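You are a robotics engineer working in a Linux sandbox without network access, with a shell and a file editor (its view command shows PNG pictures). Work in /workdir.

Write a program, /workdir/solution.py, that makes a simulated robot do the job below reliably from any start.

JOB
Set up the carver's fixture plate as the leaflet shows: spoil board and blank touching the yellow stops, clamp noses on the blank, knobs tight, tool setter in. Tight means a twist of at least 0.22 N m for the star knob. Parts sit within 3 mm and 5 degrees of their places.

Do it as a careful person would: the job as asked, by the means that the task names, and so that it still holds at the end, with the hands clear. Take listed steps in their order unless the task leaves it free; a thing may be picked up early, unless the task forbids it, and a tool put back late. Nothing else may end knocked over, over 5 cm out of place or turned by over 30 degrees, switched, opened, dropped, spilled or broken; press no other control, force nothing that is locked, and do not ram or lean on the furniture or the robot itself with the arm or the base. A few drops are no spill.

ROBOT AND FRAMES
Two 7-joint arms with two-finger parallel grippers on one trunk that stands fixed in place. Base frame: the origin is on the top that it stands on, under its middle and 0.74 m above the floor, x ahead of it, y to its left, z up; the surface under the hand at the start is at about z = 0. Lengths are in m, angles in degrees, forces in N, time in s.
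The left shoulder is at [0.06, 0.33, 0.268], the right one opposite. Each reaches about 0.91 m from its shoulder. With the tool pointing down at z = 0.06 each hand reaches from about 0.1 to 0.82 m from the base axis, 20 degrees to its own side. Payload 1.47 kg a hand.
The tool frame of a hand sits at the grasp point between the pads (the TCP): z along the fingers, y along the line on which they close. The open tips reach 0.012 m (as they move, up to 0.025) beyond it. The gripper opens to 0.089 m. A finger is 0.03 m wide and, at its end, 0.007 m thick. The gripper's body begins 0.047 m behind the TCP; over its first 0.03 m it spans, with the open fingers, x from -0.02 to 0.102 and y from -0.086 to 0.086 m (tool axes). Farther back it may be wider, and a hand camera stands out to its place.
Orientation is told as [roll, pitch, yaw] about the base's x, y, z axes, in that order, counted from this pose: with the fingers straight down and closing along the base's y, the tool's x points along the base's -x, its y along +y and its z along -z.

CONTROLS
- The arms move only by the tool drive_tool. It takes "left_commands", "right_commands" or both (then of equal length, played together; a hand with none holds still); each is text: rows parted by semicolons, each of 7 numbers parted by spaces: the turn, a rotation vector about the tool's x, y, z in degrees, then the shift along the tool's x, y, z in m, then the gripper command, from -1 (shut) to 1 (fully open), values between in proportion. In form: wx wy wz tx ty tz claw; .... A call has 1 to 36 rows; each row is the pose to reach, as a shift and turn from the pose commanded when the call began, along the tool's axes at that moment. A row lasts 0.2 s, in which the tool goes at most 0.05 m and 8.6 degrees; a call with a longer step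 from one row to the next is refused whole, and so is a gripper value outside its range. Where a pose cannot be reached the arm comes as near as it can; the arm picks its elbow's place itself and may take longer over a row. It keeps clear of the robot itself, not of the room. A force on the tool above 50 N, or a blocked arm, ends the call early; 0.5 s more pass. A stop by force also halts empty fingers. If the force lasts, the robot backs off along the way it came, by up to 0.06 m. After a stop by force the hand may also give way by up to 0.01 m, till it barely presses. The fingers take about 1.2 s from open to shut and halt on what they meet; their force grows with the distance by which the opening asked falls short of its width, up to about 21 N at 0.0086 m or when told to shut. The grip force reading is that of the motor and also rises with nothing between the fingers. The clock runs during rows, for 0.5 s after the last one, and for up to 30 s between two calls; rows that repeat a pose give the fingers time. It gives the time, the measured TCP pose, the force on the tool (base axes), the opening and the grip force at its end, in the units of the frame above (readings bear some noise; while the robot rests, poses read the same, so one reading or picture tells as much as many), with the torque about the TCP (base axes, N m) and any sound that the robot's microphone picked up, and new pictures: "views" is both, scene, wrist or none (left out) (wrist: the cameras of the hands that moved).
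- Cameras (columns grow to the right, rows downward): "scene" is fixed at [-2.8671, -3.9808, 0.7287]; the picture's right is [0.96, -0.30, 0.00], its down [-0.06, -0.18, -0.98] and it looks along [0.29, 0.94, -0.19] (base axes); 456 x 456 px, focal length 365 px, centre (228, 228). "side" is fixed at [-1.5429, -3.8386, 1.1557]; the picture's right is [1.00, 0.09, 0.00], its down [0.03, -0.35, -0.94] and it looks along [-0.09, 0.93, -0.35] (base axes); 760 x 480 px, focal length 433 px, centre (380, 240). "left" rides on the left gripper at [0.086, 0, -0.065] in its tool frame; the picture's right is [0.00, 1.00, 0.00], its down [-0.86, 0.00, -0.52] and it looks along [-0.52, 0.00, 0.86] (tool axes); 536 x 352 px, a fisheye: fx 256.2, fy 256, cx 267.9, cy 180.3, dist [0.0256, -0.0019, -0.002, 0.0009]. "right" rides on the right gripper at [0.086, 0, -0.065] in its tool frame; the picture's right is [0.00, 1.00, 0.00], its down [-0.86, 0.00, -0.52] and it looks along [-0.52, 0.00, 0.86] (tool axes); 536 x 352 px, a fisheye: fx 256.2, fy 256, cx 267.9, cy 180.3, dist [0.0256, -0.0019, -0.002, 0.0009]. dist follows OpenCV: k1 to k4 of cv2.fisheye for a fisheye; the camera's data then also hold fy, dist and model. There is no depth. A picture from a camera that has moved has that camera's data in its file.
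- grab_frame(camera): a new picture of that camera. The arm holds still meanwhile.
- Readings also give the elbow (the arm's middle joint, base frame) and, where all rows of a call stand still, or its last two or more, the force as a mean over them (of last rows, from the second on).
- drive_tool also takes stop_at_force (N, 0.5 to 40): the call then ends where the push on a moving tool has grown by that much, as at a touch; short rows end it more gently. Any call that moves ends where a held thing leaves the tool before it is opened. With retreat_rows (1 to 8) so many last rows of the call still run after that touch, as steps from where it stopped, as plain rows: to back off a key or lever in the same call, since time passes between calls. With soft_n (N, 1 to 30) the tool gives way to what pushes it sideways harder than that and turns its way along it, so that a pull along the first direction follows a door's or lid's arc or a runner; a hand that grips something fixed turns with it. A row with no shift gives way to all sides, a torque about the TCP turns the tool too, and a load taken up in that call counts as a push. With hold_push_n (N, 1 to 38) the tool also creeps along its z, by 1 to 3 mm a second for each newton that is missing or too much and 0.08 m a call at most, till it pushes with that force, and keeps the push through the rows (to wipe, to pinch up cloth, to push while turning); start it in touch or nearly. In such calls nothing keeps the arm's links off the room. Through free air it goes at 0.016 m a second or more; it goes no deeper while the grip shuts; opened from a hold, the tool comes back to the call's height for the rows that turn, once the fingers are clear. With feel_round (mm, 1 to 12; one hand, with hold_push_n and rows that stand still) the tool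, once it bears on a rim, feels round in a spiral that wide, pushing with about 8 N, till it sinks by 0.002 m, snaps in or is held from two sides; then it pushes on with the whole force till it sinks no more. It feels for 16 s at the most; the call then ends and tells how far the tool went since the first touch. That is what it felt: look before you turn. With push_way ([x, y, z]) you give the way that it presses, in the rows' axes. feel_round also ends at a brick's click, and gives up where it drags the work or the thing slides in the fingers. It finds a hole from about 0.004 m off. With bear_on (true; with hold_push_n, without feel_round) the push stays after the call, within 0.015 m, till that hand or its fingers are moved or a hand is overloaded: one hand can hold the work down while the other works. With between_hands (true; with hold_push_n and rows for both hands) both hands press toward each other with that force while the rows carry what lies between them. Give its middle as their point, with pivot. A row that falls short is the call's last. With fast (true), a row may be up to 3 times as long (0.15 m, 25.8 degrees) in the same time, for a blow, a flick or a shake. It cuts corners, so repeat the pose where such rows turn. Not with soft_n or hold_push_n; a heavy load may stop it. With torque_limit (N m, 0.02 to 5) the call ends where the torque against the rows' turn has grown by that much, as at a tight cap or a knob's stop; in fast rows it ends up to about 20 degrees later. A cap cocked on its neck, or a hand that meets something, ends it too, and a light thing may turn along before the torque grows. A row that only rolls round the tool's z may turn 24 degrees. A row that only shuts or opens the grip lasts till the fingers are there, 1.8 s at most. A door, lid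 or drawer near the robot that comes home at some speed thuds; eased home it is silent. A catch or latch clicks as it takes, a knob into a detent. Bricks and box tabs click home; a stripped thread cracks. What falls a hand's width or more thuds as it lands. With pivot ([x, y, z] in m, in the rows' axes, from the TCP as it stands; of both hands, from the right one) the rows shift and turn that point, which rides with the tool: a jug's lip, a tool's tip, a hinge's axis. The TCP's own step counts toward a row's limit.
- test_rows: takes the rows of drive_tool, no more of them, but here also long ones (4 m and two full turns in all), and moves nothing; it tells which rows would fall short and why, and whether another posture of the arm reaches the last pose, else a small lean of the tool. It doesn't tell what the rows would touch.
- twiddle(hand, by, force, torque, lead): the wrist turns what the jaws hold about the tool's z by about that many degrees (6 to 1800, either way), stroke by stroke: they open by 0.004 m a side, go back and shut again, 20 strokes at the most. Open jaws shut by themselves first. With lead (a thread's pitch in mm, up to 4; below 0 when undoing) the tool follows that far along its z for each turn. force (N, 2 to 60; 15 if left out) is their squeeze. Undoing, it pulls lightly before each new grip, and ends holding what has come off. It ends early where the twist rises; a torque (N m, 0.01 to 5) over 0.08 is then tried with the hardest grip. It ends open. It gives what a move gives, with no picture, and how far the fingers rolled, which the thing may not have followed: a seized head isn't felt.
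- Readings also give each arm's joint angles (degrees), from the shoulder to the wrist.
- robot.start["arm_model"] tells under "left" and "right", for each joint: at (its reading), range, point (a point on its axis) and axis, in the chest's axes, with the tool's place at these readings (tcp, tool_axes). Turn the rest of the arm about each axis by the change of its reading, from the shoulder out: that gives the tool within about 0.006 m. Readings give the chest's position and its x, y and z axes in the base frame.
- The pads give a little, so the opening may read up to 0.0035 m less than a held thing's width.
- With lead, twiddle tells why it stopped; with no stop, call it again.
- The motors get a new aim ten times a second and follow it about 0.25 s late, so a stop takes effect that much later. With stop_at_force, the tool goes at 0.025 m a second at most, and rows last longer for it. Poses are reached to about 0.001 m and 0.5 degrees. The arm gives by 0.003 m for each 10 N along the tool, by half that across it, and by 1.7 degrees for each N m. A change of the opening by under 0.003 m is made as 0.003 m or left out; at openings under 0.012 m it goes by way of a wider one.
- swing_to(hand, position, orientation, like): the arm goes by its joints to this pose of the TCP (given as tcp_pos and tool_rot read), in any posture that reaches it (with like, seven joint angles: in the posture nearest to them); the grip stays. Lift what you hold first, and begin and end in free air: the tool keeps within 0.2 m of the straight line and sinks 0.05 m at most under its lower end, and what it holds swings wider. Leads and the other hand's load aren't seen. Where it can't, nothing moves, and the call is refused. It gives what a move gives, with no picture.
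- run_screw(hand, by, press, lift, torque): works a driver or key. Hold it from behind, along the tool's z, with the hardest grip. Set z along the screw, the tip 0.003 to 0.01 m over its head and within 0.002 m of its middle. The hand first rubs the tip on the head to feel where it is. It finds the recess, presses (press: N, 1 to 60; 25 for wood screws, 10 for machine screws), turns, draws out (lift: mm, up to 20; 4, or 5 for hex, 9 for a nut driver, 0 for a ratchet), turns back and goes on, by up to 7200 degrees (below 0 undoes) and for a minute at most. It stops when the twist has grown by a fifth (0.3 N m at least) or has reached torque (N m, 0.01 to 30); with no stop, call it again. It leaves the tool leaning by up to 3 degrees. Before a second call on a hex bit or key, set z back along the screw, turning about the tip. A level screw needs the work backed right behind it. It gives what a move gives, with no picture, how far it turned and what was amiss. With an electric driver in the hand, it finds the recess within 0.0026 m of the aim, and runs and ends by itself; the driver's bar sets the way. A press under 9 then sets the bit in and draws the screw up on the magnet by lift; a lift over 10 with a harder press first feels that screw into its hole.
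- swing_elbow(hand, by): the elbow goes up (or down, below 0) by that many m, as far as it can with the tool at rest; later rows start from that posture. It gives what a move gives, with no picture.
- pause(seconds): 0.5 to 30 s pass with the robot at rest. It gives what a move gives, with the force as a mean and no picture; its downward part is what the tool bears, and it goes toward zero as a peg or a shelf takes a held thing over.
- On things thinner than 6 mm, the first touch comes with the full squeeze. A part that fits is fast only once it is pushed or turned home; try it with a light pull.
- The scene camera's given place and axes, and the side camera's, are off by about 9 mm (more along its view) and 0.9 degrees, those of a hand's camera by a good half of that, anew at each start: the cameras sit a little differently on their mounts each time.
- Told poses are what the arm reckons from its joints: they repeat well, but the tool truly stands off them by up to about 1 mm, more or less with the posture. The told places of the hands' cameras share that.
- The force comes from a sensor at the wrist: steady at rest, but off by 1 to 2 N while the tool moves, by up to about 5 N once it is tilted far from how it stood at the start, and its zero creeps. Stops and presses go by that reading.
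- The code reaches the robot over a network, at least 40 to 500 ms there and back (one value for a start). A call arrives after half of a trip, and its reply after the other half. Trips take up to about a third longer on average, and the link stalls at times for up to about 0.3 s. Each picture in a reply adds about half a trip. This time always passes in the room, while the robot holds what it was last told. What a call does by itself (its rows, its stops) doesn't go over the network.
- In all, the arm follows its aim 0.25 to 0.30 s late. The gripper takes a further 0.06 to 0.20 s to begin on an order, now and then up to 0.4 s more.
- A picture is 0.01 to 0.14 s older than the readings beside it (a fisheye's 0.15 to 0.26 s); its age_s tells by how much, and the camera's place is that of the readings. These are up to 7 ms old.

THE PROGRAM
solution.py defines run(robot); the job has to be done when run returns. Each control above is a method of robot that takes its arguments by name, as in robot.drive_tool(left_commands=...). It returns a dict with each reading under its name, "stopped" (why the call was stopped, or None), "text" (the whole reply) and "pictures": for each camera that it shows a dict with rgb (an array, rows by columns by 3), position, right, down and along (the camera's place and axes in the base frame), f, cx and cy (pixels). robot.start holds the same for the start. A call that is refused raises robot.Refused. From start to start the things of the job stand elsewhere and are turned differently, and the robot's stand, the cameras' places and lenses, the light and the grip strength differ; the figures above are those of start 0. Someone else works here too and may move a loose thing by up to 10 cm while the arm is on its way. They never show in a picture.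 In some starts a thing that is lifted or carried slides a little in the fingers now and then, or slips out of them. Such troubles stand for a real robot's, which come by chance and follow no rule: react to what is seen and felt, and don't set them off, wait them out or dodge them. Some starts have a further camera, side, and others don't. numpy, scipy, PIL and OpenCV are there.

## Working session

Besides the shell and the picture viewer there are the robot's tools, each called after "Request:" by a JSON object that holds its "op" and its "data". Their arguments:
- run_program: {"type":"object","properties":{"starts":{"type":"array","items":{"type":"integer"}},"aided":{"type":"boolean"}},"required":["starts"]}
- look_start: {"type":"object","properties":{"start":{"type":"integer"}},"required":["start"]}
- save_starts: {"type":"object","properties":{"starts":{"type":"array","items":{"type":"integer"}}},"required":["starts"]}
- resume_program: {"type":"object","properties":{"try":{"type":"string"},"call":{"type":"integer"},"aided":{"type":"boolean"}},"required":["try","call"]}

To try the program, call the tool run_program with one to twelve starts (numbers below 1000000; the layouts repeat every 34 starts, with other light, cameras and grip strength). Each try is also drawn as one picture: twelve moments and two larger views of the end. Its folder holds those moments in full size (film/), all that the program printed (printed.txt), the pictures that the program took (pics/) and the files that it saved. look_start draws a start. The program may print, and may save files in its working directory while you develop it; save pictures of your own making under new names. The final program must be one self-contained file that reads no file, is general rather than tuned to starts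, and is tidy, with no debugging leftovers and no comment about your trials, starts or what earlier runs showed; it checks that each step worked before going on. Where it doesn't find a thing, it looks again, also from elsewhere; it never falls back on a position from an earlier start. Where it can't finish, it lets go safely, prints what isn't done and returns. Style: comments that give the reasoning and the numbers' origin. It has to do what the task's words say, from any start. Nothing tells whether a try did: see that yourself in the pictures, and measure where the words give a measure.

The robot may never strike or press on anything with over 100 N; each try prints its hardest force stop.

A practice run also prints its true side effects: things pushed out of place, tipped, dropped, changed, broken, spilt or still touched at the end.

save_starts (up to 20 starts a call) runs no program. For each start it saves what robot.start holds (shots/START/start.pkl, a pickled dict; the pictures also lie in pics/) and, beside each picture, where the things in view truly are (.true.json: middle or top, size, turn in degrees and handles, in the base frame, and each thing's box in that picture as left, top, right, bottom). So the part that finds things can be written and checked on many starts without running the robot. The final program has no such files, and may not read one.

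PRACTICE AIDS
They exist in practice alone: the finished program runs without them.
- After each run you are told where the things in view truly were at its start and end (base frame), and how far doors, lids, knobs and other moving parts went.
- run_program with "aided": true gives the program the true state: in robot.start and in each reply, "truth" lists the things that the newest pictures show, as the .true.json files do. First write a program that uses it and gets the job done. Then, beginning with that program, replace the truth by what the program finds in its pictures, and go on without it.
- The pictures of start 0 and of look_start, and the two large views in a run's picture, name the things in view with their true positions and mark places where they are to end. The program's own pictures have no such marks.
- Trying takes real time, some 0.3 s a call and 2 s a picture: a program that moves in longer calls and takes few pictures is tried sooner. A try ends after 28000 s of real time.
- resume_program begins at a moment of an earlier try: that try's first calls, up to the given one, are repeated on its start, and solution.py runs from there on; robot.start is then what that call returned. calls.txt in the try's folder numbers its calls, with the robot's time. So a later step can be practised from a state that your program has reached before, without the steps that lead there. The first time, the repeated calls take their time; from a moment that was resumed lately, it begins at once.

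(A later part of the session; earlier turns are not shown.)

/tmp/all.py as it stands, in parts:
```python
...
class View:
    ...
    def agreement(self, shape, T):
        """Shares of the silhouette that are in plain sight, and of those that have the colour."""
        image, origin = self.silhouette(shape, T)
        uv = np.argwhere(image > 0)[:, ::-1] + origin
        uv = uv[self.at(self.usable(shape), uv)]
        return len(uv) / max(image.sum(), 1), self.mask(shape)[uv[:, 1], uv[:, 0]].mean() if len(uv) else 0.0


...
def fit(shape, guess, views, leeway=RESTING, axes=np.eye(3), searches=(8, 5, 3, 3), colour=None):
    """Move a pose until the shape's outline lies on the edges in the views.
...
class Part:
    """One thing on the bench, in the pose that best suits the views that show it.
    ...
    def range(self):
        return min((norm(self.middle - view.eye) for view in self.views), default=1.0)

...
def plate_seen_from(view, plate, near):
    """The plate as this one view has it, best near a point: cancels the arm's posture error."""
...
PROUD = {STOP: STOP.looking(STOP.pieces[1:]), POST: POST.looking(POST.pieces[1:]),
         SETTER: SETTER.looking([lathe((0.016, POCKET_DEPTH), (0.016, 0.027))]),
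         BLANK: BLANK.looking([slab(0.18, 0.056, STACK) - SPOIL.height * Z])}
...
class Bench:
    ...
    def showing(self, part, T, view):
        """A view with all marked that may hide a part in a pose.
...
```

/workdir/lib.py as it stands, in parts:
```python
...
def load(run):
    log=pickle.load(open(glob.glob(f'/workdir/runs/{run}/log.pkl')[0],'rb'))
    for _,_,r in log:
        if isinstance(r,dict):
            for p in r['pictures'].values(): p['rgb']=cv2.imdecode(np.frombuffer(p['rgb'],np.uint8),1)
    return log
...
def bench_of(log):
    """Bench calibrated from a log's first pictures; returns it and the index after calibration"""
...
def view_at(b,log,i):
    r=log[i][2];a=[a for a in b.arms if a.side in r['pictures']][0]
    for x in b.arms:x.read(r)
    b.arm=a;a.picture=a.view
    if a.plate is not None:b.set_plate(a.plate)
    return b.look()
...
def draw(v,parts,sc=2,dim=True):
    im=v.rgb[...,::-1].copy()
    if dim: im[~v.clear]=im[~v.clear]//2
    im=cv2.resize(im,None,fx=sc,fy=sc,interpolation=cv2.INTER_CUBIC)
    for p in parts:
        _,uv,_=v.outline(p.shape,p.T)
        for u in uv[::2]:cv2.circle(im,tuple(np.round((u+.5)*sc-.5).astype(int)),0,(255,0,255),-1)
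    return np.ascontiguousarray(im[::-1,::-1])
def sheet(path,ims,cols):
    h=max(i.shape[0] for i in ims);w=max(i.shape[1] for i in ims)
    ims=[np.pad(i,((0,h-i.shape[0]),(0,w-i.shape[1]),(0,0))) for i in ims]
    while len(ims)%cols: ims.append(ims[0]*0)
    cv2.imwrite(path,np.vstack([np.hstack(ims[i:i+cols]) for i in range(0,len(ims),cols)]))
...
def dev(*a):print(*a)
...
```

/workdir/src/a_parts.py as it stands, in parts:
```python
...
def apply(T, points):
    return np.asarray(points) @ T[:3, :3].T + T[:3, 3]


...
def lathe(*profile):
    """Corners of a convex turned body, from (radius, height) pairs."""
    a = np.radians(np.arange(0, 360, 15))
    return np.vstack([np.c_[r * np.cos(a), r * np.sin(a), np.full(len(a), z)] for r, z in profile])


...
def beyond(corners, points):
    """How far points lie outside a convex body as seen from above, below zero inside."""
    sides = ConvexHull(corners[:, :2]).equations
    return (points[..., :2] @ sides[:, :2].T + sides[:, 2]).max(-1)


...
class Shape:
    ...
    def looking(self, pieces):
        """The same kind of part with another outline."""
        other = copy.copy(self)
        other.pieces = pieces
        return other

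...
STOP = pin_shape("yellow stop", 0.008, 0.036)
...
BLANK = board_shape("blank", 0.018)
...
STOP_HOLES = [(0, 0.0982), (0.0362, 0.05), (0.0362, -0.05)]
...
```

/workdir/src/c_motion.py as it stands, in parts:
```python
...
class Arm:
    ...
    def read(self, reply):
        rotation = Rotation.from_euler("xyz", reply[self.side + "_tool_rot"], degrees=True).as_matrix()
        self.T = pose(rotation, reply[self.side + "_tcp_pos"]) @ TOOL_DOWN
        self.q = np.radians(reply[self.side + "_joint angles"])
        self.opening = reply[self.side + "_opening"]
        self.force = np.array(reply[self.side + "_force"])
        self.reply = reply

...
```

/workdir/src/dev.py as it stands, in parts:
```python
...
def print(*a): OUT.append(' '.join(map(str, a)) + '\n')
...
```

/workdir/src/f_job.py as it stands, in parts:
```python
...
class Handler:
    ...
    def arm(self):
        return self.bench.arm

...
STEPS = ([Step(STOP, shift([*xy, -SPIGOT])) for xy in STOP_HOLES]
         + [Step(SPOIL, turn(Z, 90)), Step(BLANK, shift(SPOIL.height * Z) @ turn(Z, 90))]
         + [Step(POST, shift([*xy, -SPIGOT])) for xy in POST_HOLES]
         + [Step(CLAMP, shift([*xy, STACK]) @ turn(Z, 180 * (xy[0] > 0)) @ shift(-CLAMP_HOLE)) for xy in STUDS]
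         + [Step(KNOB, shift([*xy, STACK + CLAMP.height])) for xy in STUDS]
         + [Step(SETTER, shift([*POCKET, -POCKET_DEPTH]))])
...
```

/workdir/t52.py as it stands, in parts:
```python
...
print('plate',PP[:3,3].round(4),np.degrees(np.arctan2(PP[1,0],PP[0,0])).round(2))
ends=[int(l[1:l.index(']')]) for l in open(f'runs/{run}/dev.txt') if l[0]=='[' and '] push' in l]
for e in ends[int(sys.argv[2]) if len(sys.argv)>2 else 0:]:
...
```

```bash
cd /workdir && sed -i 's/^for e in ends.*/for e in ([ends[int(k)] for k in sys.argv[2:]] or ends):/; s/p.round(1),r\[side+._tool_rot.\]/p.round(1).tolist(),r[side+"_tool_rot"]/' t52.py && python3 t52.py 022_start10 7 11;  python3 t52.py 022_start13 11; python3 t52.py 022_start15 7
```

```text
plate [ 0.3331 -0.1022  0.018 ] -0.27
--
346 r [-50.2, 0.6, 29.7] [-0.2, 2.7, 179.5] [0.3, 0.3, -0.7] blank(-1,0,0.0) board(-2,0,0.0) y0(0,1,0) y1(1,0,0) y2(1,0,0) 
347 r [-50.0, 0.8, 30.0] [-0.2, 2.8, 179.4] [0.25, 0.24, -0.69] blank(-1,0,0.0) board(-2,0,0.0) y0(0,1,0) y1(1,0,0) y2(1,0,0) 
348 r [-43.8, 0.5, 29.9] [-0.2, 2.7, 179.4] [-0.9, 0.3, -0.2] blank(1,0,1.0) board(1,0,0.0) y0(0,1,0) y1(1,0,5) y2(1,0,0) 
349 r [-43.8, 0.5, 29.9] [-0.2, 2.7, 179.5] [-0.62, 0.21, -0.25] blank(1,0,1.0) board(1,0,0.0) y0(0,1,0) y1(1,0,5) y2(1,0,0) 
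350 r [-43.8, 0.5, 29.9] [-0.2, 2.7, 179.5] [-0.53, 0.21, -0.26] blank(1,0,1.0) board(1,0,0.0) y0(0,1,0) y1(1,0,5) y2(1,0,0) 
351 r [-43.4, 1.0, 29.8] [-0.2, 2.7, 179.5] [-1.72, -0.25, -0.32] blank(2,0,0.0) board(1,1,0.0) y0(0,1,0) y1(1,0,5) y2(1,0,2) 
352 r [-43.3, 1.0, 29.8] [-0.2, 2.7, 179.5] [-1.84, -0.25, -0.7] blank(2,0,0.0) board(1,1,0.0) y0(0,1,0) y1(1,0,5) y2(1,0,2) 
353 r [-48.1, 0.8, 30.5] [-0.2, 2.8, 179.4] [0.3, 0.0, -0.7] blank(1,0,0.0) board(1,1,0.0) y0(0,1,0) y1(1,0,5) y2(1,0,2) 
--
419 r [-50.3, 0.3, 30.8] [-0.1, 3.3, 179.7] [0.2, 0.3, -0.8] blank(-2,0,0.0) board(-3,0,0.0) y0(0,1,0) y1(0,0,0) y2(0,1,0) 
420 r [-50.2, 0.3, 31.0] [-0.1, 3.3, 179.7] [0.2, 0.34, -0.85] blank(-2,0,0.0) board(-3,0,0.0) y0(0,1,0) y1(0,0,0) y2(0,1,0) 
421 r [-43.9, 0.4, 30.8] [-0.1, 3.3, 179.7] [-0.7, 0.2, -0.7] blank(1,0,1.0) board(1,0,0.0) y0(0,1,0) y1(1,0,3) y2(0,1,0) 
422 r [-50.1, 0.3, 30.3] [-0.1, 3.3, 179.7] [0.1, 0.2, -1.0] blank(1,0,1.0) board(1,0,0.0) y0(0,1,0) y1(1,0,3) y2(0,1,0) 
plate [ 0.3344 -0.1019  0.018 ] 0.47
--
379 r [-49.9, -0.4, 29.9] [-0.3, 2.9, -179.6] [0.2, -0.4, -0.2] blank(-2,0,-1.0) board(-1,1,1.0) y0(0,1,0) y1(1,0,0) y2(1,0,0) 
380 r [-49.7, -0.2, 30.2] [-0.3, 2.9, -179.6] [0.03, -0.3, -0.1] blank(-2,0,-1.0) board(-1,1,1.0) y0(0,1,0) y1(1,0,0) y2(1,0,0) 
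381 r [-44.2, -0.3, 30.4] [-0.3, 2.8, -179.6] [-1.8, -0.1, 0.0] blank(1,0,0.0) board(1,0,0.0) y0(0,1,0) y1(1,0,0) y2(1,0,4) 
382 r [-49.6, -0.2, 30.2] [-0.3, 2.9, -179.6] [0.1, -0.1, -0.1] blank(1,0,0.0) board(1,0,0.0) y0(0,1,0) y1(1,0,1) y2(1,0,4) 
plate [0.333  0.1977 0.018 ] -0.52
--
247 l [-49.7, 0.9, 30.5] [0.0, 2.9, 179.2] [-0.5, 0.0, 0.0] blank(-2,1,-1.0) board(-3,1,-1.0) y0(0,1,0) y1(1,0,0) y2(1,0,0) 
248 l [-49.8, 0.9, 30.5] [0.0, 3.0, 179.2] [-0.46, -0.07, -0.12] blank(-2,1,-1.0) board(-3,1,-1.0) y0(0,1,0) y1(1,0,0) y2(1,0,0) 
249 l [-43.9, 0.6, 30.4] [0.0, 2.9, 179.2] [-0.4, -0.1, -0.3] blank(1,1,-1.0) board(0,1,-1.0) y0(0,1,0) y1(1,0,4) y2(1,0,0) 
250 l [-44.0, 0.6, 30.3] [0.0, 3.0, 179.2] [-0.24, -0.27, -0.28] blank(1,1,-1.0) board(0,1,-1.0) y0(0,1,0) y1(1,0,4) y2(1,0,0) 
251 l [-43.5, 1.1, 30.2] [0.0, 2.9, 179.2] [-1.69, -0.45, 0.02] blank(1,1,-1.0) board(0,1,-1.0) y0(0,1,0) y1(1,0,5) y2(1,0,0) 
252 l [-43.4, 1.1, 30.2] [0.0, 2.9, 179.2] [-2.01, -0.34, -0.2] blank(1,1,-1.0) board(1,1,-1.0) y0(0,1,0) y1(1,0,5) y2(1,0,0) 
253 l [-43.4, 1.1, 30.2] [0.0, 2.9, 179.2] [-2.0, -0.32, -0.21] blank(1,1,-1.0) board(1,1,-1.0) y0(0,1,0) y1(1,0,5) y2(1,0,0) 
254 l [-43.1, 1.1, 30.0] [0.0, 2.8, 179.2] [-3.48, -0.58, 0.49] blank(2,1,0.0) board(1,1,0.0) y0(0,1,0) y1(1,0,5) y2(1,0,3) 
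255 l [-48.0, 1.0, 30.5] [0.1, 3.0, 179.2] [-0.1, 0.2, 0.0] blank(2,1,0.0) board(1,1,0.0) y0(0,1,0) y1(1,0,5) y2(1,0,3) 
```

```bash
cd /workdir; sed -n 1,330p src/b_vision.py; cat lib.py
```

```text
# --------------------------------------------------------------------------------------- seeing

ANY = "any colour"


def sample(image, uv):
    uv = uv.astype(np.float32)
    flat = uv.reshape(len(uv), -1, 2)
    out = cv2.remap(image, flat[..., 0], flat[..., 1], cv2.INTER_LINEAR, borderMode=cv2.BORDER_REPLICATE)
    return out.reshape(uv.shape[:-1] + image.shape[2:])


def chroma(rgb):
    """Log ratios red/green and green/blue, which shade leaves alone, and log brightness."""
    log = np.log(cv2.GaussianBlur(rgb.astype(np.float32), (0, 0), 0.8) + 3)
    return log[..., 0] - log[..., 1], log[..., 1] - log[..., 2], log[..., 1]


def bench_tint(rgb):
    """The bench's colour ratios in a wide view, which cancel the camera's colour cast.

    Nearly all of such a view is grey or the yellower bench, so the two are split on green/blue.
    """
    a, b, light = chroma(rgb)
    pale = (abs(a - 0.1) < 0.3) & (abs(b - 0.12) < 0.33) & (light > np.log(60))
    a, b = a[pale], b[pale]
    split = np.percentile(b, [5, 95]).mean()
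    for _ in range(6):
        split = (np.median(b[b > split]) + np.median(b[b <= split])) / 2
    return np.median(a[b > split]), np.median(b[b > split])


class View:
    """A hand camera's picture, with the pose of the tool that it rode on."""

    def __init__(self, picture, side, tool, mount, tint):
        self.rgb = np.asarray(picture["rgb"])
        self.focal = np.array([picture["f"], picture.get("fy", picture["f"])])
        self.centre = np.array([picture["cx"], picture["cy"]])
        self.dist = np.asarray(picture["dist"])
        self.side, self.tool = side, tool
        self.set_mount(mount)
        a, b, self.light = chroma(self.rgb)
        self.a, self.b = a - tint[0], b - tint[1]
        self.colour = np.dstack([a, b, 0.6 * self.light])
        # Blur mixes light linearly, so edges are located in gamma-free values.
        self.linear = cv2.GaussianBlur((self.rgb.astype(np.float32) / 255) ** 2.2, (0, 0), 0.5)
        # The lens draws a circle of about 280 px; outside it the picture is black.
        v, u = np.indices(self.a.shape)
        self.framed = np.hypot(u - self.centre[0], v - self.centre[1]) < 1.03 * self.focal[0]
        self.framed[:2] = self.framed[-2:] = self.framed[:, :2] = self.framed[:, -2:] = False
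        self.clear = self.framed.copy()
        self.on_bench = self.framed.copy()
        self.painted = {}
        self.masks = {}

    def set_mount(self, mount):
        self.T = self.tool @ mount
        self.eye = self.T[:3, 3]

    def local(self, points):
        return (np.asarray(points) - self.eye) @ self.T[:3, :3]

    def lens(self, local):
        r = np.hypot(local[..., 0], local[..., 1]) + 1e-12
        theta = np.minimum(np.arctan2(r, local[..., 2]), 1.6)
        bent = theta * np.polyval([*self.dist[::-1], 1], theta ** 2)
        return self.centre + self.focal * local[..., :2] * (bent / r)[..., None]

    def project(self, points):
        return self.lens(self.local(points))

    def ground(self, uv, level):
        """Where the rays through pixels meet a level plane; rays that miss it end far away."""
        d = (np.asarray(uv) - self.centre) / self.focal
        bent = theta = norm(d, axis=-1, keepdims=True) + 1e-12
        for _ in range(4):
            theta = bent / np.polyval([*self.dist[::-1], 1], theta ** 2)
        ray = np.concatenate([d / bent * np.sin(theta), np.cos(theta)], -1) @ self.T[:3, :3].T
        return self.eye + ray * (level - self.eye[2]) / np.minimum(ray[..., 2:], -1e-3)

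    def at(self, mask, uv):
        """A mask's values at pixels, False outside the picture."""
        u, v = np.round(uv[..., 0]).astype(int), np.round(uv[..., 1]).astype(int)
        inside = (u >= 0) & (u < mask.shape[1]) & (v >= 0) & (v < mask.shape[0])
        return inside & mask[v * inside, u * inside]

    def cover(self, bodies, grow=0):
        """The pixels that convex bodies (corners in the base frame) cover."""
        mask = np.zeros(self.a.shape, np.uint8)
        for corners in bodies:
            local = self.local(corners)
            if local[:, 2].max() < 0.005:
                continue
            local[:, 2] = np.maximum(local[:, 2], 0.005)
            rim = local[cv2.convexHull((local[:, :2] / local[:, 2:]).astype(np.float32), returnPoints=False)[:, 0]]
            # Straight edges bend in a fisheye, so each is drawn in pieces.
            t = np.linspace(0, 1, 2 + 60 // len(rim), endpoint=False)[:, None]
            rim = (rim[:, None] * (1 - t) + np.roll(rim, -1, 0)[:, None] * t).reshape(-1, 3)
            cv2.fillPoly(mask, [np.round(self.lens(rim) * 8).astype(np.int32)], 1, shift=3)
        return cv2.dilate(mask, disc(grow)) > 0

    def mask(self, shape):
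        """How much each pixel looks like the shape's colour, from 0 to 1.

        The limits lie between the parts' typical ratios against the bench: yellow (0.2, 1.4),
        red (1.3, -0.1), blue (-0.6, -0.8), green (-0.85, 0.35), wood (0.2, 0.1), any grey
        (-0.1, -0.25). They lean toward grey because glare pales the colours.
        """
        shape = shape.kind
        if shape not in self.masks:
            a, b = self.a, self.b
            if shape is STOP:
                m = ramp(b - 0.6 * np.maximum(a, 0), 0.3, 0.55) * ramp(a, -0.35, -0.2) * ramp(a, 0.7, 0.5)
            elif shape is POST:
                m = ramp(a - 0.8 * b, 0.35, 0.6) * ramp(a, 0.22, 0.38)
            elif shape is CLAMP:
                m = ramp(-a - b, 0.55, 0.8) * ramp(-b, 0.33, 0.45)
            elif shape is SETTER:
                m = ramp(b - a, 0.08, 0.28) * ramp(-a, 0.1, 0.24)
            elif shape is KNOB:
                m = self.knob_mask()
            else:
                m = ramp(a - 0.25 * b, 0.05, 0.11) * ramp(a, 0.5, 0.38) * ramp(b, 0.55, 0.42)
            self.masks[shape] = m.astype(np.float32)
        return self.masks[shape]

    def knob_mask(self):
        """A knob is colourless and darker than what lies round it; in glare only a little darker.

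        Its sides take the bench's tint, but are 1.7 darker (log units) where shadows are 1.1 at most.
        """
        small = cv2.resize(self.light, None, fx=0.25, fy=0.25, interpolation=cv2.INTER_AREA)
        around = cv2.morphologyEx(small, cv2.MORPH_CLOSE, np.ones((25, 25), np.uint8))
        darker = cv2.resize(around, self.light.shape[::-1]) - self.light
        grey = ramp(np.hypot(self.a + 0.09, self.b + 0.25), 0.26, 0.16)
        on_bench = ramp(darker, 0.12, 0.3) * ramp(-self.b, 0.09, 0.17) * self.on_bench
        side = ramp(darker, 1.15, 1.45) * ramp(np.hypot(self.a + 0.03, self.b + 0.08), 0.2, 0.12)
        return np.maximum(grey * np.maximum(ramp(darker, 0.55, 0.85), on_bench), side)

    def wood_kind(self, patch):
        """Against the bench round it, the blank is 0.0 yellower and 0.5 darker (log units),
        the spoil board 0.06 and 0.25, the block 0.19 and 0.05."""
        around = (cv2.dilate(patch.astype(np.uint8), disc(14)) > 0) & self.clear & (abs(self.a) < 0.06) & (abs(self.b) < 0.12)
        tone = np.median(self.b[patch])
        if around.sum() > 50:
            darker = np.percentile(self.light[around], 70) - np.median(self.light[patch])
            tone += 0.08 * (0.38 - darker) - np.median(self.b[around])
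        return BLANK if tone < 0.028 else SPOIL if tone < 0.135 else BLOCK

    def edges(self, shape, uv, normal, search):
        """How far along each outward normal the shape's colour ends (px), and where it does.

        In place of a shape, DARK asks for the end of a dark patch and ANY for any change of colour.
        """
        steps = np.arange(-search - 3, search + 3.1, 0.5)
        along = uv[:, None] + normal[:, None] * steps[:, None]
        image = self.colour if shape is ANY else -self.light / 0.6 if shape is DARK else self.mask(shape)
        total = np.cumsum(sample(image, along), 1)
        k = np.arange(6, len(steps) - 6)
        drop = (total[:, k - 1] - total[:, k - 5] - total[:, k + 4] + total[:, k]) / 4
        if shape is ANY:
            change = norm(drop, axis=2)
            drop = (change == maximum_filter1d(change, 7, axis=1)) * change / (change + 0.08)
        best = (drop - 0.15 * abs(steps[k]) / search).argmax(1)
        offset, found = steps[k][best], drop[np.arange(len(uv)), best] > 0.5
        # The true edge lies where the colour is half way from the inside's to the outside's.
        for _ in range(2):
            across = offset[:, None] + np.linspace(-2.5, 2.5, 11)
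            colours = sample(self.linear, uv[:, None] + normal[:, None] * across[..., None])
            span = colours[:, :1] - colours[:, -1:]
            share = ((colours - colours[:, -1:]) * span).sum(2) / ((span ** 2).sum(2) + 1e-9)
            share = np.clip(share, 0, 1)
            offset = offset + np.clip(0.5 * (share.sum(1) - 0.5) - 2.5, -1, 1)
        return offset, found

    def outline(self, shape, T):
        """Points (part frame) on the visible outline, their pixels and their outward normals."""
        local = [self.local(apply(T, piece)) for piece in shape.pieces]
        flat = [self.focal * p[:, :2] / np.maximum(p[:, 2:], 0.01) for p in local]
        hulls = [cv2.convexHull(p.astype(np.float32), returnPoints=False)[:, 0] for p in flat]
        rims = [p[hull] for p, hull in zip(flat, hulls)]
        sides = [np.roll(rim, -1, 0) - rim for rim in rims]
        points, ahead = [], []
        for n, (piece, hull) in enumerate(zip(shape.pieces, hulls)):
            ends = np.r_[0, np.cumsum(norm(sides[n], axis=1))]
            spots = np.arange(0.5, ends[-1], max(1.5, ends[-1] / 250))
            i = np.searchsorted(ends, spots) - 1
            t = ((spots - ends[i]) / (ends[i + 1] - ends[i]))[:, None]
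            spot, free = rims[n][i] + t * sides[n][i], np.ones(len(i), bool)
            for m in set(range(len(rims))) - {n}:
                outward = unit(sides[m])[:, ::-1] * (1, -1)
                free &= ((spot[:, None] - rims[m]) * outward).sum(2).max(1) > 0.7
            start, end = piece[hull[i]], piece[np.roll(hull, -1)[i]]
            points.append((start + t * (end - start))[free])
            ahead.append((start + t * (end - start) + 0.0005 * unit(end - start))[free])
        points = np.vstack(points)
        uv = self.project(apply(T, points))
        normal = unit(self.project(apply(T, np.vstack(ahead))) - uv)[:, ::-1] * (1, -1)
        seen = self.at(self.usable(shape), uv)
        return points[seen], uv[seen], normal[seen]

    def usable(self, shape):
        """Pixels that are neither hidden nor painted in the shape's colour."""
        return self.clear & ~self.painted[shape.kind] if shape.kind in self.painted else self.clear

    def silhouette(self, shape, T):
        """The shape's own colour as a small 0/1 picture, and that picture's top left pixel."""
        rims = [self.project(apply(T, piece)) for piece in shape.pieces]
        if shape.radius > 0.08:
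            rims = [self.project(apply(T, shape.skin[::7]))]
        origin = np.floor(np.vstack(rims).min(0)).astype(int)
        size = np.ceil(np.vstack(rims).max(0)).astype(int) - origin + 1
        image = np.zeros(size[::-1], np.float32)
        sight = unit(self.eye - apply(T, shape.middle))
        marks = [self.project(apply(T, c)) for c, facing in shape.marks if sight @ T[:3, :3] @ facing > 0.15]
        for value, group in ((1, rims), (0, marks)):
            for rim in group:
                cv2.fillConvexPoly(image, cv2.convexHull(np.round((rim - origin) * 8).astype(np.int32)), value, shift=3)
        return image, origin

    def agreement(self, shape, T):
        """Shares of the silhouette that are in plain sight, and of those that have the colour."""
        image, origin = self.silhouette(shape, T)
        uv = np.argwhere(image > 0)[:, ::-1] + origin
        uv = uv[self.at(self.usable(shape), uv)]
        return len(uv) / max(image.sum(), 1), self.mask(shape)[uv[:, 1], uv[:, 0]].mean() if len(uv) else 0.0


# How far a pose may stray from its first guess: shifts along, then turns (radians) about x, y, z.
RESTING = np.array([0.05, 0.05, 0.0003, 0.004, 0.004, 0.5])
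ANYHOW = np.array([0.05, 0.05, 0.006, 0.3, 0.3, 0.5])


def fit(shape, guess, views, leeway=RESTING, axes=np.eye(3), searches=(8, 5, 3, 3), colour=None):
    """Move a pose until the shape's outline lies on the edges in the views.

    Returns the pose and its misfit: 0 if every outline point has an edge on it, 1 if none has
    one within 1.5 px. Blur fattens or thins a shape, so each view gets an outline width of its
    own; all but the last may also slip a little, as the arm's error differs with its posture.
    """
    T, state = guess, np.zeros(6 + 3 * len(views))
    pivot = apply(guess, shape.middle)
    prior = np.r_[leeway, [0.3, 0.4, 0.4] * (len(views) - 1), 0.3, 0.01, 0.01] ** -2.0
    for search in (*searches, None):
        rows, gaps, total = [], [], 0
        for n, view in enumerate(views):
            points, uv, normal = view.outline(shape, T)
            if len(points) < 8:
                continue
            own = np.kron(np.eye(len(views))[n], np.c_[np.ones(len(uv)), normal])
            offset, found = view.edges(colour or shape, uv + normal * (own @ state[6:])[:, None], normal, search or 3)
            total += len(points)
            world = apply(T, points)
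            moves = [*axes.T, *(np.cross(axis, world - apply(T, shape.middle)) for axis in axes.T)]
            slopes = [((view.project(world + 1e-5 * move) - uv) * normal).sum(1) / 1e-5 for move in moves]
            rows.append(np.c_[np.transpose(slopes), own][found])
            gaps.append(offset[found])
        if not rows:
            return T, 1.0
        rows, gaps = np.vstack(rows), np.concatenate(gaps)
        if search is None:
            return T, 1 - np.maximum(1 - (gaps / 1.5) ** 2, 0).sum() / total
        step = np.zeros(len(state))
        for scale in (search, search / 2, search / 4, search / 5):
            # Neighbouring edge points err together, so each counts as if it were good to 1 px only.
            weight = 1 / (1 + ((gaps - rows @ step) / scale) ** 2) ** 2
            step = np.linalg.solve(rows.T * weight @ rows + np.diag(prior), rows.T @ (weight * gaps) - prior * state)
        state += step
        T = (shift(pivot + axes @ state[:3]) @ pose(Rotation.from_rotvec(axes @ state[3:6]).as_matrix())
             @ shift(-pivot) @ guess)


def blobs(mask, least):
    """(pixels, middle) of each patch of a mask that is at least so large, the largest first."""
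    count, labels, stats, middles = cv2.connectedComponentsWithStats(mask.astype(np.uint8))
    order = 1 + np.argsort(-stats[1:, cv2.CC_STAT_AREA])
    return [(labels == k, middles[k]) for k in order if stats[k, cv2.CC_STAT_AREA] >= least]


def guess_poses(view, shape, patch, levels):
    """The few resting poses that best account for a patch of colour, each with its rarity."""
    pixels = np.argwhere(patch)[:, ::-1]
    low, high, middle = pixels.min(0), pixels.max(0), pixels.mean(0)
    rim = int(1.3 * shape.radius * view.focal[0] / norm(view.ground(middle, max(levels)) - view.eye)) + 4
    # A covered pixel counts +1 if it belongs to the patch, -1 if it has another colour, 0 if hidden.
    evidence = np.where(patch, 1, np.minimum(2 * view.mask(shape) - 1, 0)) * view.usable(shape)
    evidence = np.pad(evidence.astype(np.float32), rim)[low[1]:high[1] + 2 * rim + 1, low[0]:high[0] + 2 * rim + 1]
    scored = []
    for level, (turned, yaws, rarity) in itertools.product(levels, shape.rests):
        for yaw in yaws:
            rest = turn(Z, yaw) @ turned
            height = apply(shape.resting(rest, (0, 0), level), shape.middle)[2]
            image, origin = view.silhouette(shape, shape.resting(rest, view.ground(middle, height), level))
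            if (np.array(image.shape) <= evidence.shape).all():
                _, score, _, corner = cv2.minMaxLoc(cv2.matchTemplate(evidence, image, cv2.TM_CCORR))
                spot = view.ground(middle + low - rim + corner - origin, height)
                scored.append((score * (1 - rarity), shape.resting(rest, spot, level), rarity + 0.1 * (level > min(levels))))
    scored.sort(key=lambda guess: -guess[0])
    guesses = []
    for score, T, rarity in scored:
        fresh = all(norm(rotation_between(T, other)) > 0.5 or abs(T[2, 3] - other[2, 3]) > 0.005 for other, _ in guesses)
        # The upright pose is always tried, as it is by far the likeliest.
        first_upright = T[2, 2] > 0.9 and not any(other[2, 2] > 0.9 for other, _ in guesses)
        if score > 0 and (first_upright or (fresh and len(guesses) < 4 and score > 0.8 * scored[0][0])):
            guesses.append((T, rarity))
    return guesses


def hole_doubt(view, T):
    """A clamp's outline is nearly the same both ways round; the dark hole tells its nose end."""
    if abs(T[2, 2]) < 0.7:
        return 0.0
    face = lathe((0.002, 0.01 * (T[2, 2] > 0)))
    hole, other = (view.project(apply(T, face + sign * CLAMP_HOLE)) for sign in (1, -1))
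    blue = view.light + np.log(view.mask(CLAMP) + 0.3)
    return 0.3 * ramp(sample(blue, hole).mean() - sample(blue, other).mean(), -0.1, 0.2)


class Part:
    """One thing on the bench, in the pose that best suits the views that show it.

    held: its pose in the tool frame while it is in a hand; place: its pose on the plate once fitted.
    """

    def __init__(self, shape, guesses, views):
        self.shape, self.held, self.place, self.handled = shape, None, None, False
        self.settle(guesses, views)

    def settle(self, guesses, views):
import glob,pickle,time,sys
exec(compile('\n'.join(open(f).read() for f in sorted(glob.glob('/workdir/src/[a-z]_*.py'))),'/tmp/all.py','exec'))
open('/tmp/all.py','w').write('\n'.join(open(f).read() for f in sorted(glob.glob('/workdir/src/[a-z]_*.py'))))
np.set_printoptions(precision=4,suppress=True,linewidth=170)
def load(run):
    log=pickle.load(open(glob.glob(f'/workdir/runs/{run}/log.pkl')[0],'rb'))
    for _,_,r in log:
        if isinstance(r,dict):
            for p in r['pictures'].values(): p['rgb']=cv2.imdecode(np.frombuffer(p['rgb'],np.uint8),1)
    return log
class Fake:
    """kinematic stand-in: moves as told, no pictures"""
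    class Refused(Exception):pass
    def __init__(s,start): s.start=start
NAMES={'yellow stop':STOP,'red heel post':POST,'blue strap clamp':CLAMP,'spoil board':SPOIL,'thick carving blank':BLANK,'green tool setter':SETTER,'star knob':KNOB,'drilled post block':BLOCK}
def bench_of(log):
    """Bench calibrated from a log's first pictures; returns it and the index after calibration"""
    b=Bench(Fake(log[0][2]));b.overviews=[a.view() for a in b.arms];b.plate=find_plate(b.overviews)
    pics=[(i,next(iter(r['pictures']))) for i,(n,kw,r) in enumerate(log) if i and isinstance(r,dict) and r['pictures']]
    while b.plate is None:
        b.overviews.append(view_at(b,log,pics.pop(0)[0]));b.plate=find_plate(b.overviews[-1:])
    b.measure_room();b.rms=[]
    for k in range(2):
        vs=[view_at(b,log,pics.pop(0)[0]) for _ in range(4)];a=b.arm
        a.mount,a.plate,e=calibrate(vs,b.plate);b.set_plate(a.plate);b.rms.append(e)
        for v in b.overviews+vs:
            if v.side==a.side:v.set_mount(a.mount)
        b.overviews+=vs
    b.measure_room()
    return b,[i for i,_ in pics]
def view_at(b,log,i):
    r=log[i][2];a=[a for a in b.arms if a.side in r['pictures']][0]
    for x in b.arms:x.read(r)
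    b.arm=a;a.picture=a.view
    if a.plate is not None:b.set_plate(a.plate)
    return b.look()
def truth_of(log,upto=None):
    T={}
    for _,_,r in log[:upto]:
        if isinstance(r,dict):
            for t in r.get('truth',[]):T[t['name'],tuple(t['centre'])]=t
    return list(T.values())
def draw(v,parts,sc=2,dim=True):
    im=v.rgb[...,::-1].copy()
    if dim: im[~v.clear]=im[~v.clear]//2
    im=cv2.resize(im,None,fx=sc,fy=sc,interpolation=cv2.INTER_CUBIC)
    for p in parts:
        _,uv,_=v.outline(p.shape,p.T)
        for u in uv[::2]:cv2.circle(im,tuple(np.round((u+.5)*sc-.5).astype(int)),0,(255,0,255),-1)
    return np.ascontiguousarray(im[::-1,::-1])
def sheet(path,ims,cols):
    h=max(i.shape[0] for i in ims);w=max(i.shape[1] for i in ims)
    ims=[np.pad(i,((0,h-i.shape[0]),(0,w-i.shape[1]),(0,0))) for i in ims]
    while len(ims)%cols: ims.append(ims[0]*0)
    cv2.imwrite(path,np.vstack([np.hstack(ims[i:i+cols]) for i in range(0,len(ims),cols)]))
def compare(p,T):
    c=[t for t in T if NAMES.get(t['name']) is p.shape]
    if not c:return f'{p.shape.name:14s} {p.middle} no truth'
    t=min(c,key=lambda t:norm(p.middle-t['centre']))
    per={CLAMP:360,KNOB:60,SPOIL:180,BLANK:180,BLOCK:180}.get(p.shape)
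    dy=((np.degrees(np.arctan2(p.T[1,0],p.T[0,0]))-t['yaw']-90*(p.shape is CLAMP)+per/2)%per-per/2) if per else 0
    return f"{p.shape.name:14s} {p.middle[:2].round(3)} err {np.round((p.middle-t['centre'])*1000,1)} dyaw {dy:.1f} lean {p.lean:.0f}/{t['tilt']} misfit {p.misfit:.2f} range {p.range:.2f} n{len(p.views)}"
def crop(v,shape,T,size=300,label='',mask=False):
    c=v.project(apply(T,shape.middle));r=max(np.abs(v.project(apply(T,shape.corners))-c).max()*1.25,14);sc=size/2/r
    M=np.array([[-sc,0,size/2+sc*c[0]],[0,-sc,size/2+sc*c[1]]])
    src=v.rgb[...,::-1] if not mask else cv2.cvtColor((v.mask(shape)*255).astype(np.uint8),cv2.COLOR_GRAY2BGR)
    im=cv2.warpAffine(np.ascontiguousarray(src),M,(size,size),flags=cv2.INTER_CUBIC)
    if not mask: im=np.clip(im*(200/max(np.percentile(im,90),60)),0,255).astype(np.uint8)
    _,uv,n=v.outline(shape,T)
    if len(uv):
        o,f=v.edges(shape,uv,n,3)
        for u in uv:cv2.circle(im,tuple(np.round(M@[*u,1]).astype(int)),1,(255,0,255),-1)
        for u in (uv+n*o[:,None])[f]:cv2.circle(im,tuple(np.round(M@[*u,1]).astype(int)),1,(0,255,0),-1)
    cv2.putText(im,label,(2,12),0,.42,(0,0,0),3);cv2.putText(im,label,(2,12),0,.42,(255,255,255),1)
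    return im
def dev(*a):print(*a)
def true_bench(s):
    import cam
    d=cam.start(s);b=Bench(Fake(d));T=cam.truth(s)
    b.overviews=[a.view() for a in b.arms];b.plate=find_plate(b.overviews)
    if b.plate is None:b.plate=shift([.3326,{9:.098,19:.1}[s],.018])
    b.plate=shift([.3326 if b.plate[0,3]>.31 else .28,round(b.plate[1,3]*20)/20,.018])
    b.measure_room();b.room.left=b.plate[1,3]+.6
    for t in T:
        if t['name']=='leaflet':b.room.leaflet=shift([*t['centre'][:2],0])@turn(Z,t['yaw']+90)@shift([-.0965,0,0])
    if not any(t['name']=='drilled post block' for t in T):T.append(dict(name='drilled post block',centre=[b.plate[0,3]+.12,b.plate[1,3]+.273,.01],yaw=90,tilt=0))
    for t in T:
        sh=NAMES.get(t['name'])
        if sh is None:continue
        p=Part.__new__(Part);p.shape=sh;p.held=p.place=None;p.misfit=0;p.views=[];p.handled=False
        p.T=sh.resting(turn(Z,t['yaw']+90*(sh is CLAMP))@turn(Y,t['tilt']),t['centre'],0);b.parts.append(p)
    for a in b.arms:a.q=REST
    return b
def saved_bench(run):
    """Bench as surveyed in a run"""
    log=pickle.load(open(f'/workdir/runs/{run}/log.pkl','rb'));st=log[0][2]
    for p in st['pictures'].values(): p['rgb']=cv2.imdecode(np.frombuffer(p['rgb'],np.uint8),1)
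    d=pickle.load(open(f'/workdir/runs/{run}/bench.pkl','rb'));b=Bench(Fake(st));b.plate=d['plate'];vars(b.room).update(d['room'])
    for nm,T,m in d['parts']:
        p=Part.__new__(Part);p.shape=[s for s in SHAPES if s.name==nm][0];p.held=p.place=None;p.misfit=m;p.views=[];p.handled=False;p.T=T;b.parts.append(p)
    for a in b.arms:a.q=REST
    return b
```

```bash
cd /workdir && export OMP_NUM_THREADS=1 && cat > t54.py <<'EOF'
from lib import *
from types import SimpleNamespace as NS
def mk(shape,T,place):
    p=Part.__new__(Part);p.shape=shape;p.held=None;p.place=place;p.misfit=0;p.views=[];p.handled=True;p.T=T;return p
for run in sys.argv[1:]:
    log=load(run);b,pics=bench_of(log)
    lines=open(f'runs/{run}/dev.txt').read().splitlines()
    idx=[int(l[1:l.index(']')]) for l in lines if 'STATE' in l and 'laid' not in l]
    if not idx:
        e=[int(l[1:l.index(']')]) for l in lines if '] push' in l][-1];idx=[[i for i in pics if i>e][0]]
    b.parts=[mk(s.shape,b.plate@s.place,s.place) for s in STEPS[:5]]
    ims=[]
    for i in idx:
        v=view_at(b,log,i);P=b.plate[:2,3];P=np.array([.333 if P[0]>.31 else .283,round(P[1]*20)/20-.002])
        tl=[-1]*3
        for t in log[i][2].get('truth',[]):
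            for k,xy in enumerate(STOP_HOLES):
                if 'stop' in t['name'] and norm(np.array(t['centre'][:2])-P-xy)<.006:tl[k]=t['tilt']
        plate=plate_seen_from(v,b.plate,b.parts[4].middle);T0=plate@STEPS[4].place
        T,mis=fit(PROUD[BLANK],T0,[b.showing(b.parts[4],T0,v)],searches=(10,6,3,3))
        gaps=beyond(apply(inv(plate)@T,BLANK.corners),np.array(STOP_HOLES))-.008
        o=[]
        for k in range(3):
            T1=plate@STEPS[k].place;top=STOP.looking([lathe((0.008,0.033),(0.008,0.036))]);vv=b.showing(b.parts[k],T1,v)
            S,m=fit(PROUD[STOP],T1,[vv],np.array([.003,.003,.0002,.1,.1,.001]),searches=(5,3,3))
            d=(apply(inv(plate)@S,[0,0,.036])[:2]-STOP_HOLES[k])*1000
            o.append(f'{d[int(k==0)]:.1f}({vv.agreement(PROUD[STOP],T1)[0]:.1f},{m:.1f})')
        print(run,i,b.arm.side[0],'tilt',tl,'gaps',(gaps*1000).round(1),f'{mis:.2f}','tops',*o)
        ims.append(draw(v,[NS(shape=PROUD[BLANK],T=T)],sc=1,dim=False))
    sheet('v/p.png',ims[:4],2)
EOF
python3 t54.py 020_start10 020_start11 020_start15 020_start14 021_start10 021_start11 022_start11 022_start13 022_start15 022_start10
```

```text
020_start10 240 r tilt [0, 7, 1] gaps [ 0.8 -1.7 -0.7] 0.25 tops -1.3(0.3,0.2) 2.7(0.1,0.1) 1.5(0.0,0.1)
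020_start11 262 l tilt [0, 5, 1] gaps [ 0.9 -0.8 -0.8] 0.12 tops -2.0(0.3,0.2) 2.2(0.1,0.0) 0.8(0.1,0.1)
020_start15 244 l tilt [0, 4, 1] gaps [-0.9 -1.3 -0.5] 0.13 tops -1.0(0.3,0.2) 2.3(0.0,1.0) 0.7(0.1,0.0)
020_start14 270 l tilt [0, 2, 2] gaps [-0.2 -1.  -1.3] 0.14 tops -1.4(0.3,0.3) 1.3(0.1,1.0) 1.1(0.0,0.0)
021_start10 264 r tilt [0, 2, 1] gaps [ 2.4 -1.2 -0.8] 0.24 tops -1.8(0.3,0.2) 1.2(0.1,0.0) 0.9(0.1,0.0)
021_start11 223 l tilt [0, 2, 1] gaps [-0.7 -0.6 -0.9] 0.17 tops -1.4(0.3,0.2) 1.2(0.1,0.0) 0.6(0.1,0.0)
022_start11 188 l tilt [0, 1, 0] gaps [-0.  -0.4 -0.3] 0.10 tops -1.3(0.3,0.2) 0.7(0.1,0.0) 0.5(0.0,1.0)
022_start11 220 l tilt [0, 1, 0] gaps [-0.  -0.7 -0.1] 0.10 tops -1.1(0.3,0.2) 0.6(0.1,0.1) 0.3(0.0,1.0)
022_start11 260 l tilt [0, 1, 1] gaps [ 0.1 -0.4 -0.5] 0.12 tops -1.3(0.3,0.3) 0.6(0.1,0.0) 0.4(0.0,1.0)
022_start11 293 l tilt [0, 1, 0] gaps [ 0.2 -0.7 -0.2] 0.11 tops -1.2(0.3,0.2) 1.0(0.1,0.0) 0.4(0.0,1.0)
022_start11 330 l tilt [0, 0, 0] gaps [ 0.4 -0.6 -0.2] 0.10 tops -1.2(0.3,0.3) 0.5(0.1,0.0) 0.3(0.0,0.0)
022_start11 358 l tilt [0, 0, 0] gaps [ 0.6 -0.4  0.7] 0.11 tops -1.2(0.3,0.2) 0.5(0.1,0.1) -0.2(0.0,1.0)
022_start11 396 l tilt [0, 0, 0] gaps [0.1 0.3 0.4] 0.10 tops -1.3(0.3,0.2) 0.4(0.1,0.0) -0.1(0.0,1.0)
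022_start13 250 r tilt [0, 1, 1] gaps [ 0.3  0.2 -0.6] 0.15 tops -1.1(0.3,0.2) 1.0(0.1,1.0) 0.9(0.0,1.0)
022_start13 280 r tilt [0, 0, 1] gaps [ 0.1 -0.2 -0.6] 0.11 tops -1.3(0.3,0.1) 0.6(0.1,1.0) 1.2(0.0,0.0)
022_start13 318 r tilt [0, 0, 1] gaps [-0.1 -0.3 -0.6] 0.12 tops -1.3(0.3,0.1) 0.5(0.1,0.0) 1.1(0.0,1.0)
022_start13 348 r tilt [0, 0, 1] gaps [-0.4 -0.1 -0.7] 0.07 tops -1.1(0.3,0.2) 0.2(0.1,0.0) 1.3(0.0,1.0)
022_start13 385 r tilt [0, 1, 4] gaps [ 0.1 -0.3 -0.7] 0.15 tops -1.2(0.3,0.2) 0.6(0.1,1.0) 2.2(0.0,0.0)
022_start13 414 r tilt [0, 0, 1] gaps [ 0.4 -0.1 -0.7] 0.09 tops -1.2(0.3,0.2) 0.5(0.1,1.0) 0.8(0.0,0.0)
022_start13 451 r tilt [0, 0, 1] gaps [ 0.4 -0.3 -0.8] 0.12 tops -1.2(0.3,0.2) 0.7(0.1,1.0) 1.3(0.0,1.0)
022_start15 183 l tilt [0, 1, 0] gaps [ 0.2 -0.5 -0.4] 0.09 tops -1.2(0.2,0.1) 0.4(0.0,1.0) 0.6(0.0,1.0)
022_start15 214 l tilt [0, 1, 1] gaps [ 0.1 -0.5 -0.5] 0.21 tops -0.9(0.2,0.2) 0.7(0.0,1.0) 0.7(0.0,0.0)
022_start15 258 l tilt [0, 5, 3] gaps [-0.6 -1.1 -1. ] 0.19 tops -0.8(0.2,0.2) 0.0(0.0,1.0) 1.2(0.0,0.0)
022_start15 291 l tilt [0, 1, 1] gaps [ 0.  -0.6 -1. ] 0.24 tops -1.1(0.2,0.2) 0.5(0.0,1.0) 0.8(0.0,1.0)
022_start15 329 l tilt [0, 1, 0] gaps [ 0.5 -0.9  0.6] 0.17 tops -1.1(0.2,0.1) 1.5(0.0,1.0) 0.6(0.0,1.0)
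022_start15 360 l tilt [0, 0, 0] gaps [-0.2 -0.6  0.6] 0.16 tops -1.1(0.2,0.1) 0.0(0.0,1.0) 0.5(0.0,1.0)
022_start15 397 l tilt [0, 0, 0] gaps [0.  0.4 0.5] 0.26 tops -1.1(0.2,0.1) 0.5(0.0,1.0) 0.4(0.0,1.0)
022_start10 285 r tilt [0, 1, 1] gaps [-0.3 -0.4 -0.3] 0.18 tops -0.9(0.3,0.2) 0.8(0.1,0.0) 0.8(0.0,0.0)
022_start10 315 r tilt [0, 1, 0] gaps [-0.  -0.3 -0.5] 0.12 tops -0.9(0.3,0.2) 1.0(0.1,0.0) 1.2(0.0,1.0)
022_start10 356 r tilt [0, 5, 2] gaps [-0.1 -1.5 -1.1] 0.07 tops -1.2(0.3,0.2) 2.4(0.1,0.0) 1.1(0.0,0.0)
022_start10 388 r tilt [0, 1, 1] gaps [-0.1 -0.6 -0.9] 0.22 tops -1.1(0.3,0.1) 1.2(0.1,0.0) 1.9(0.0,1.0)
022_start10 425 r tilt [0, 3, 0] gaps [-0.1 -1.3  0.1] 0.11 tops -1.0(0.3,0.2) 1.7(0.1,0.0) 0.6(0.0,1.0)
022_start10 454 r tilt [0, 0, 0] gaps [-0.6 -0.5  0.3] 0.09 tops -1.0(0.3,0.2) 0.1(0.1,0.0) 0.6(0.0,1.0)
022_start10 491 r tilt [0, 0, 0] gaps [ 0.1 -0.3  0. ] 0.14 tops -1.1(0.3,0.2) 0.8(0.1,0.0) 0.1(0.0,1.0)
```

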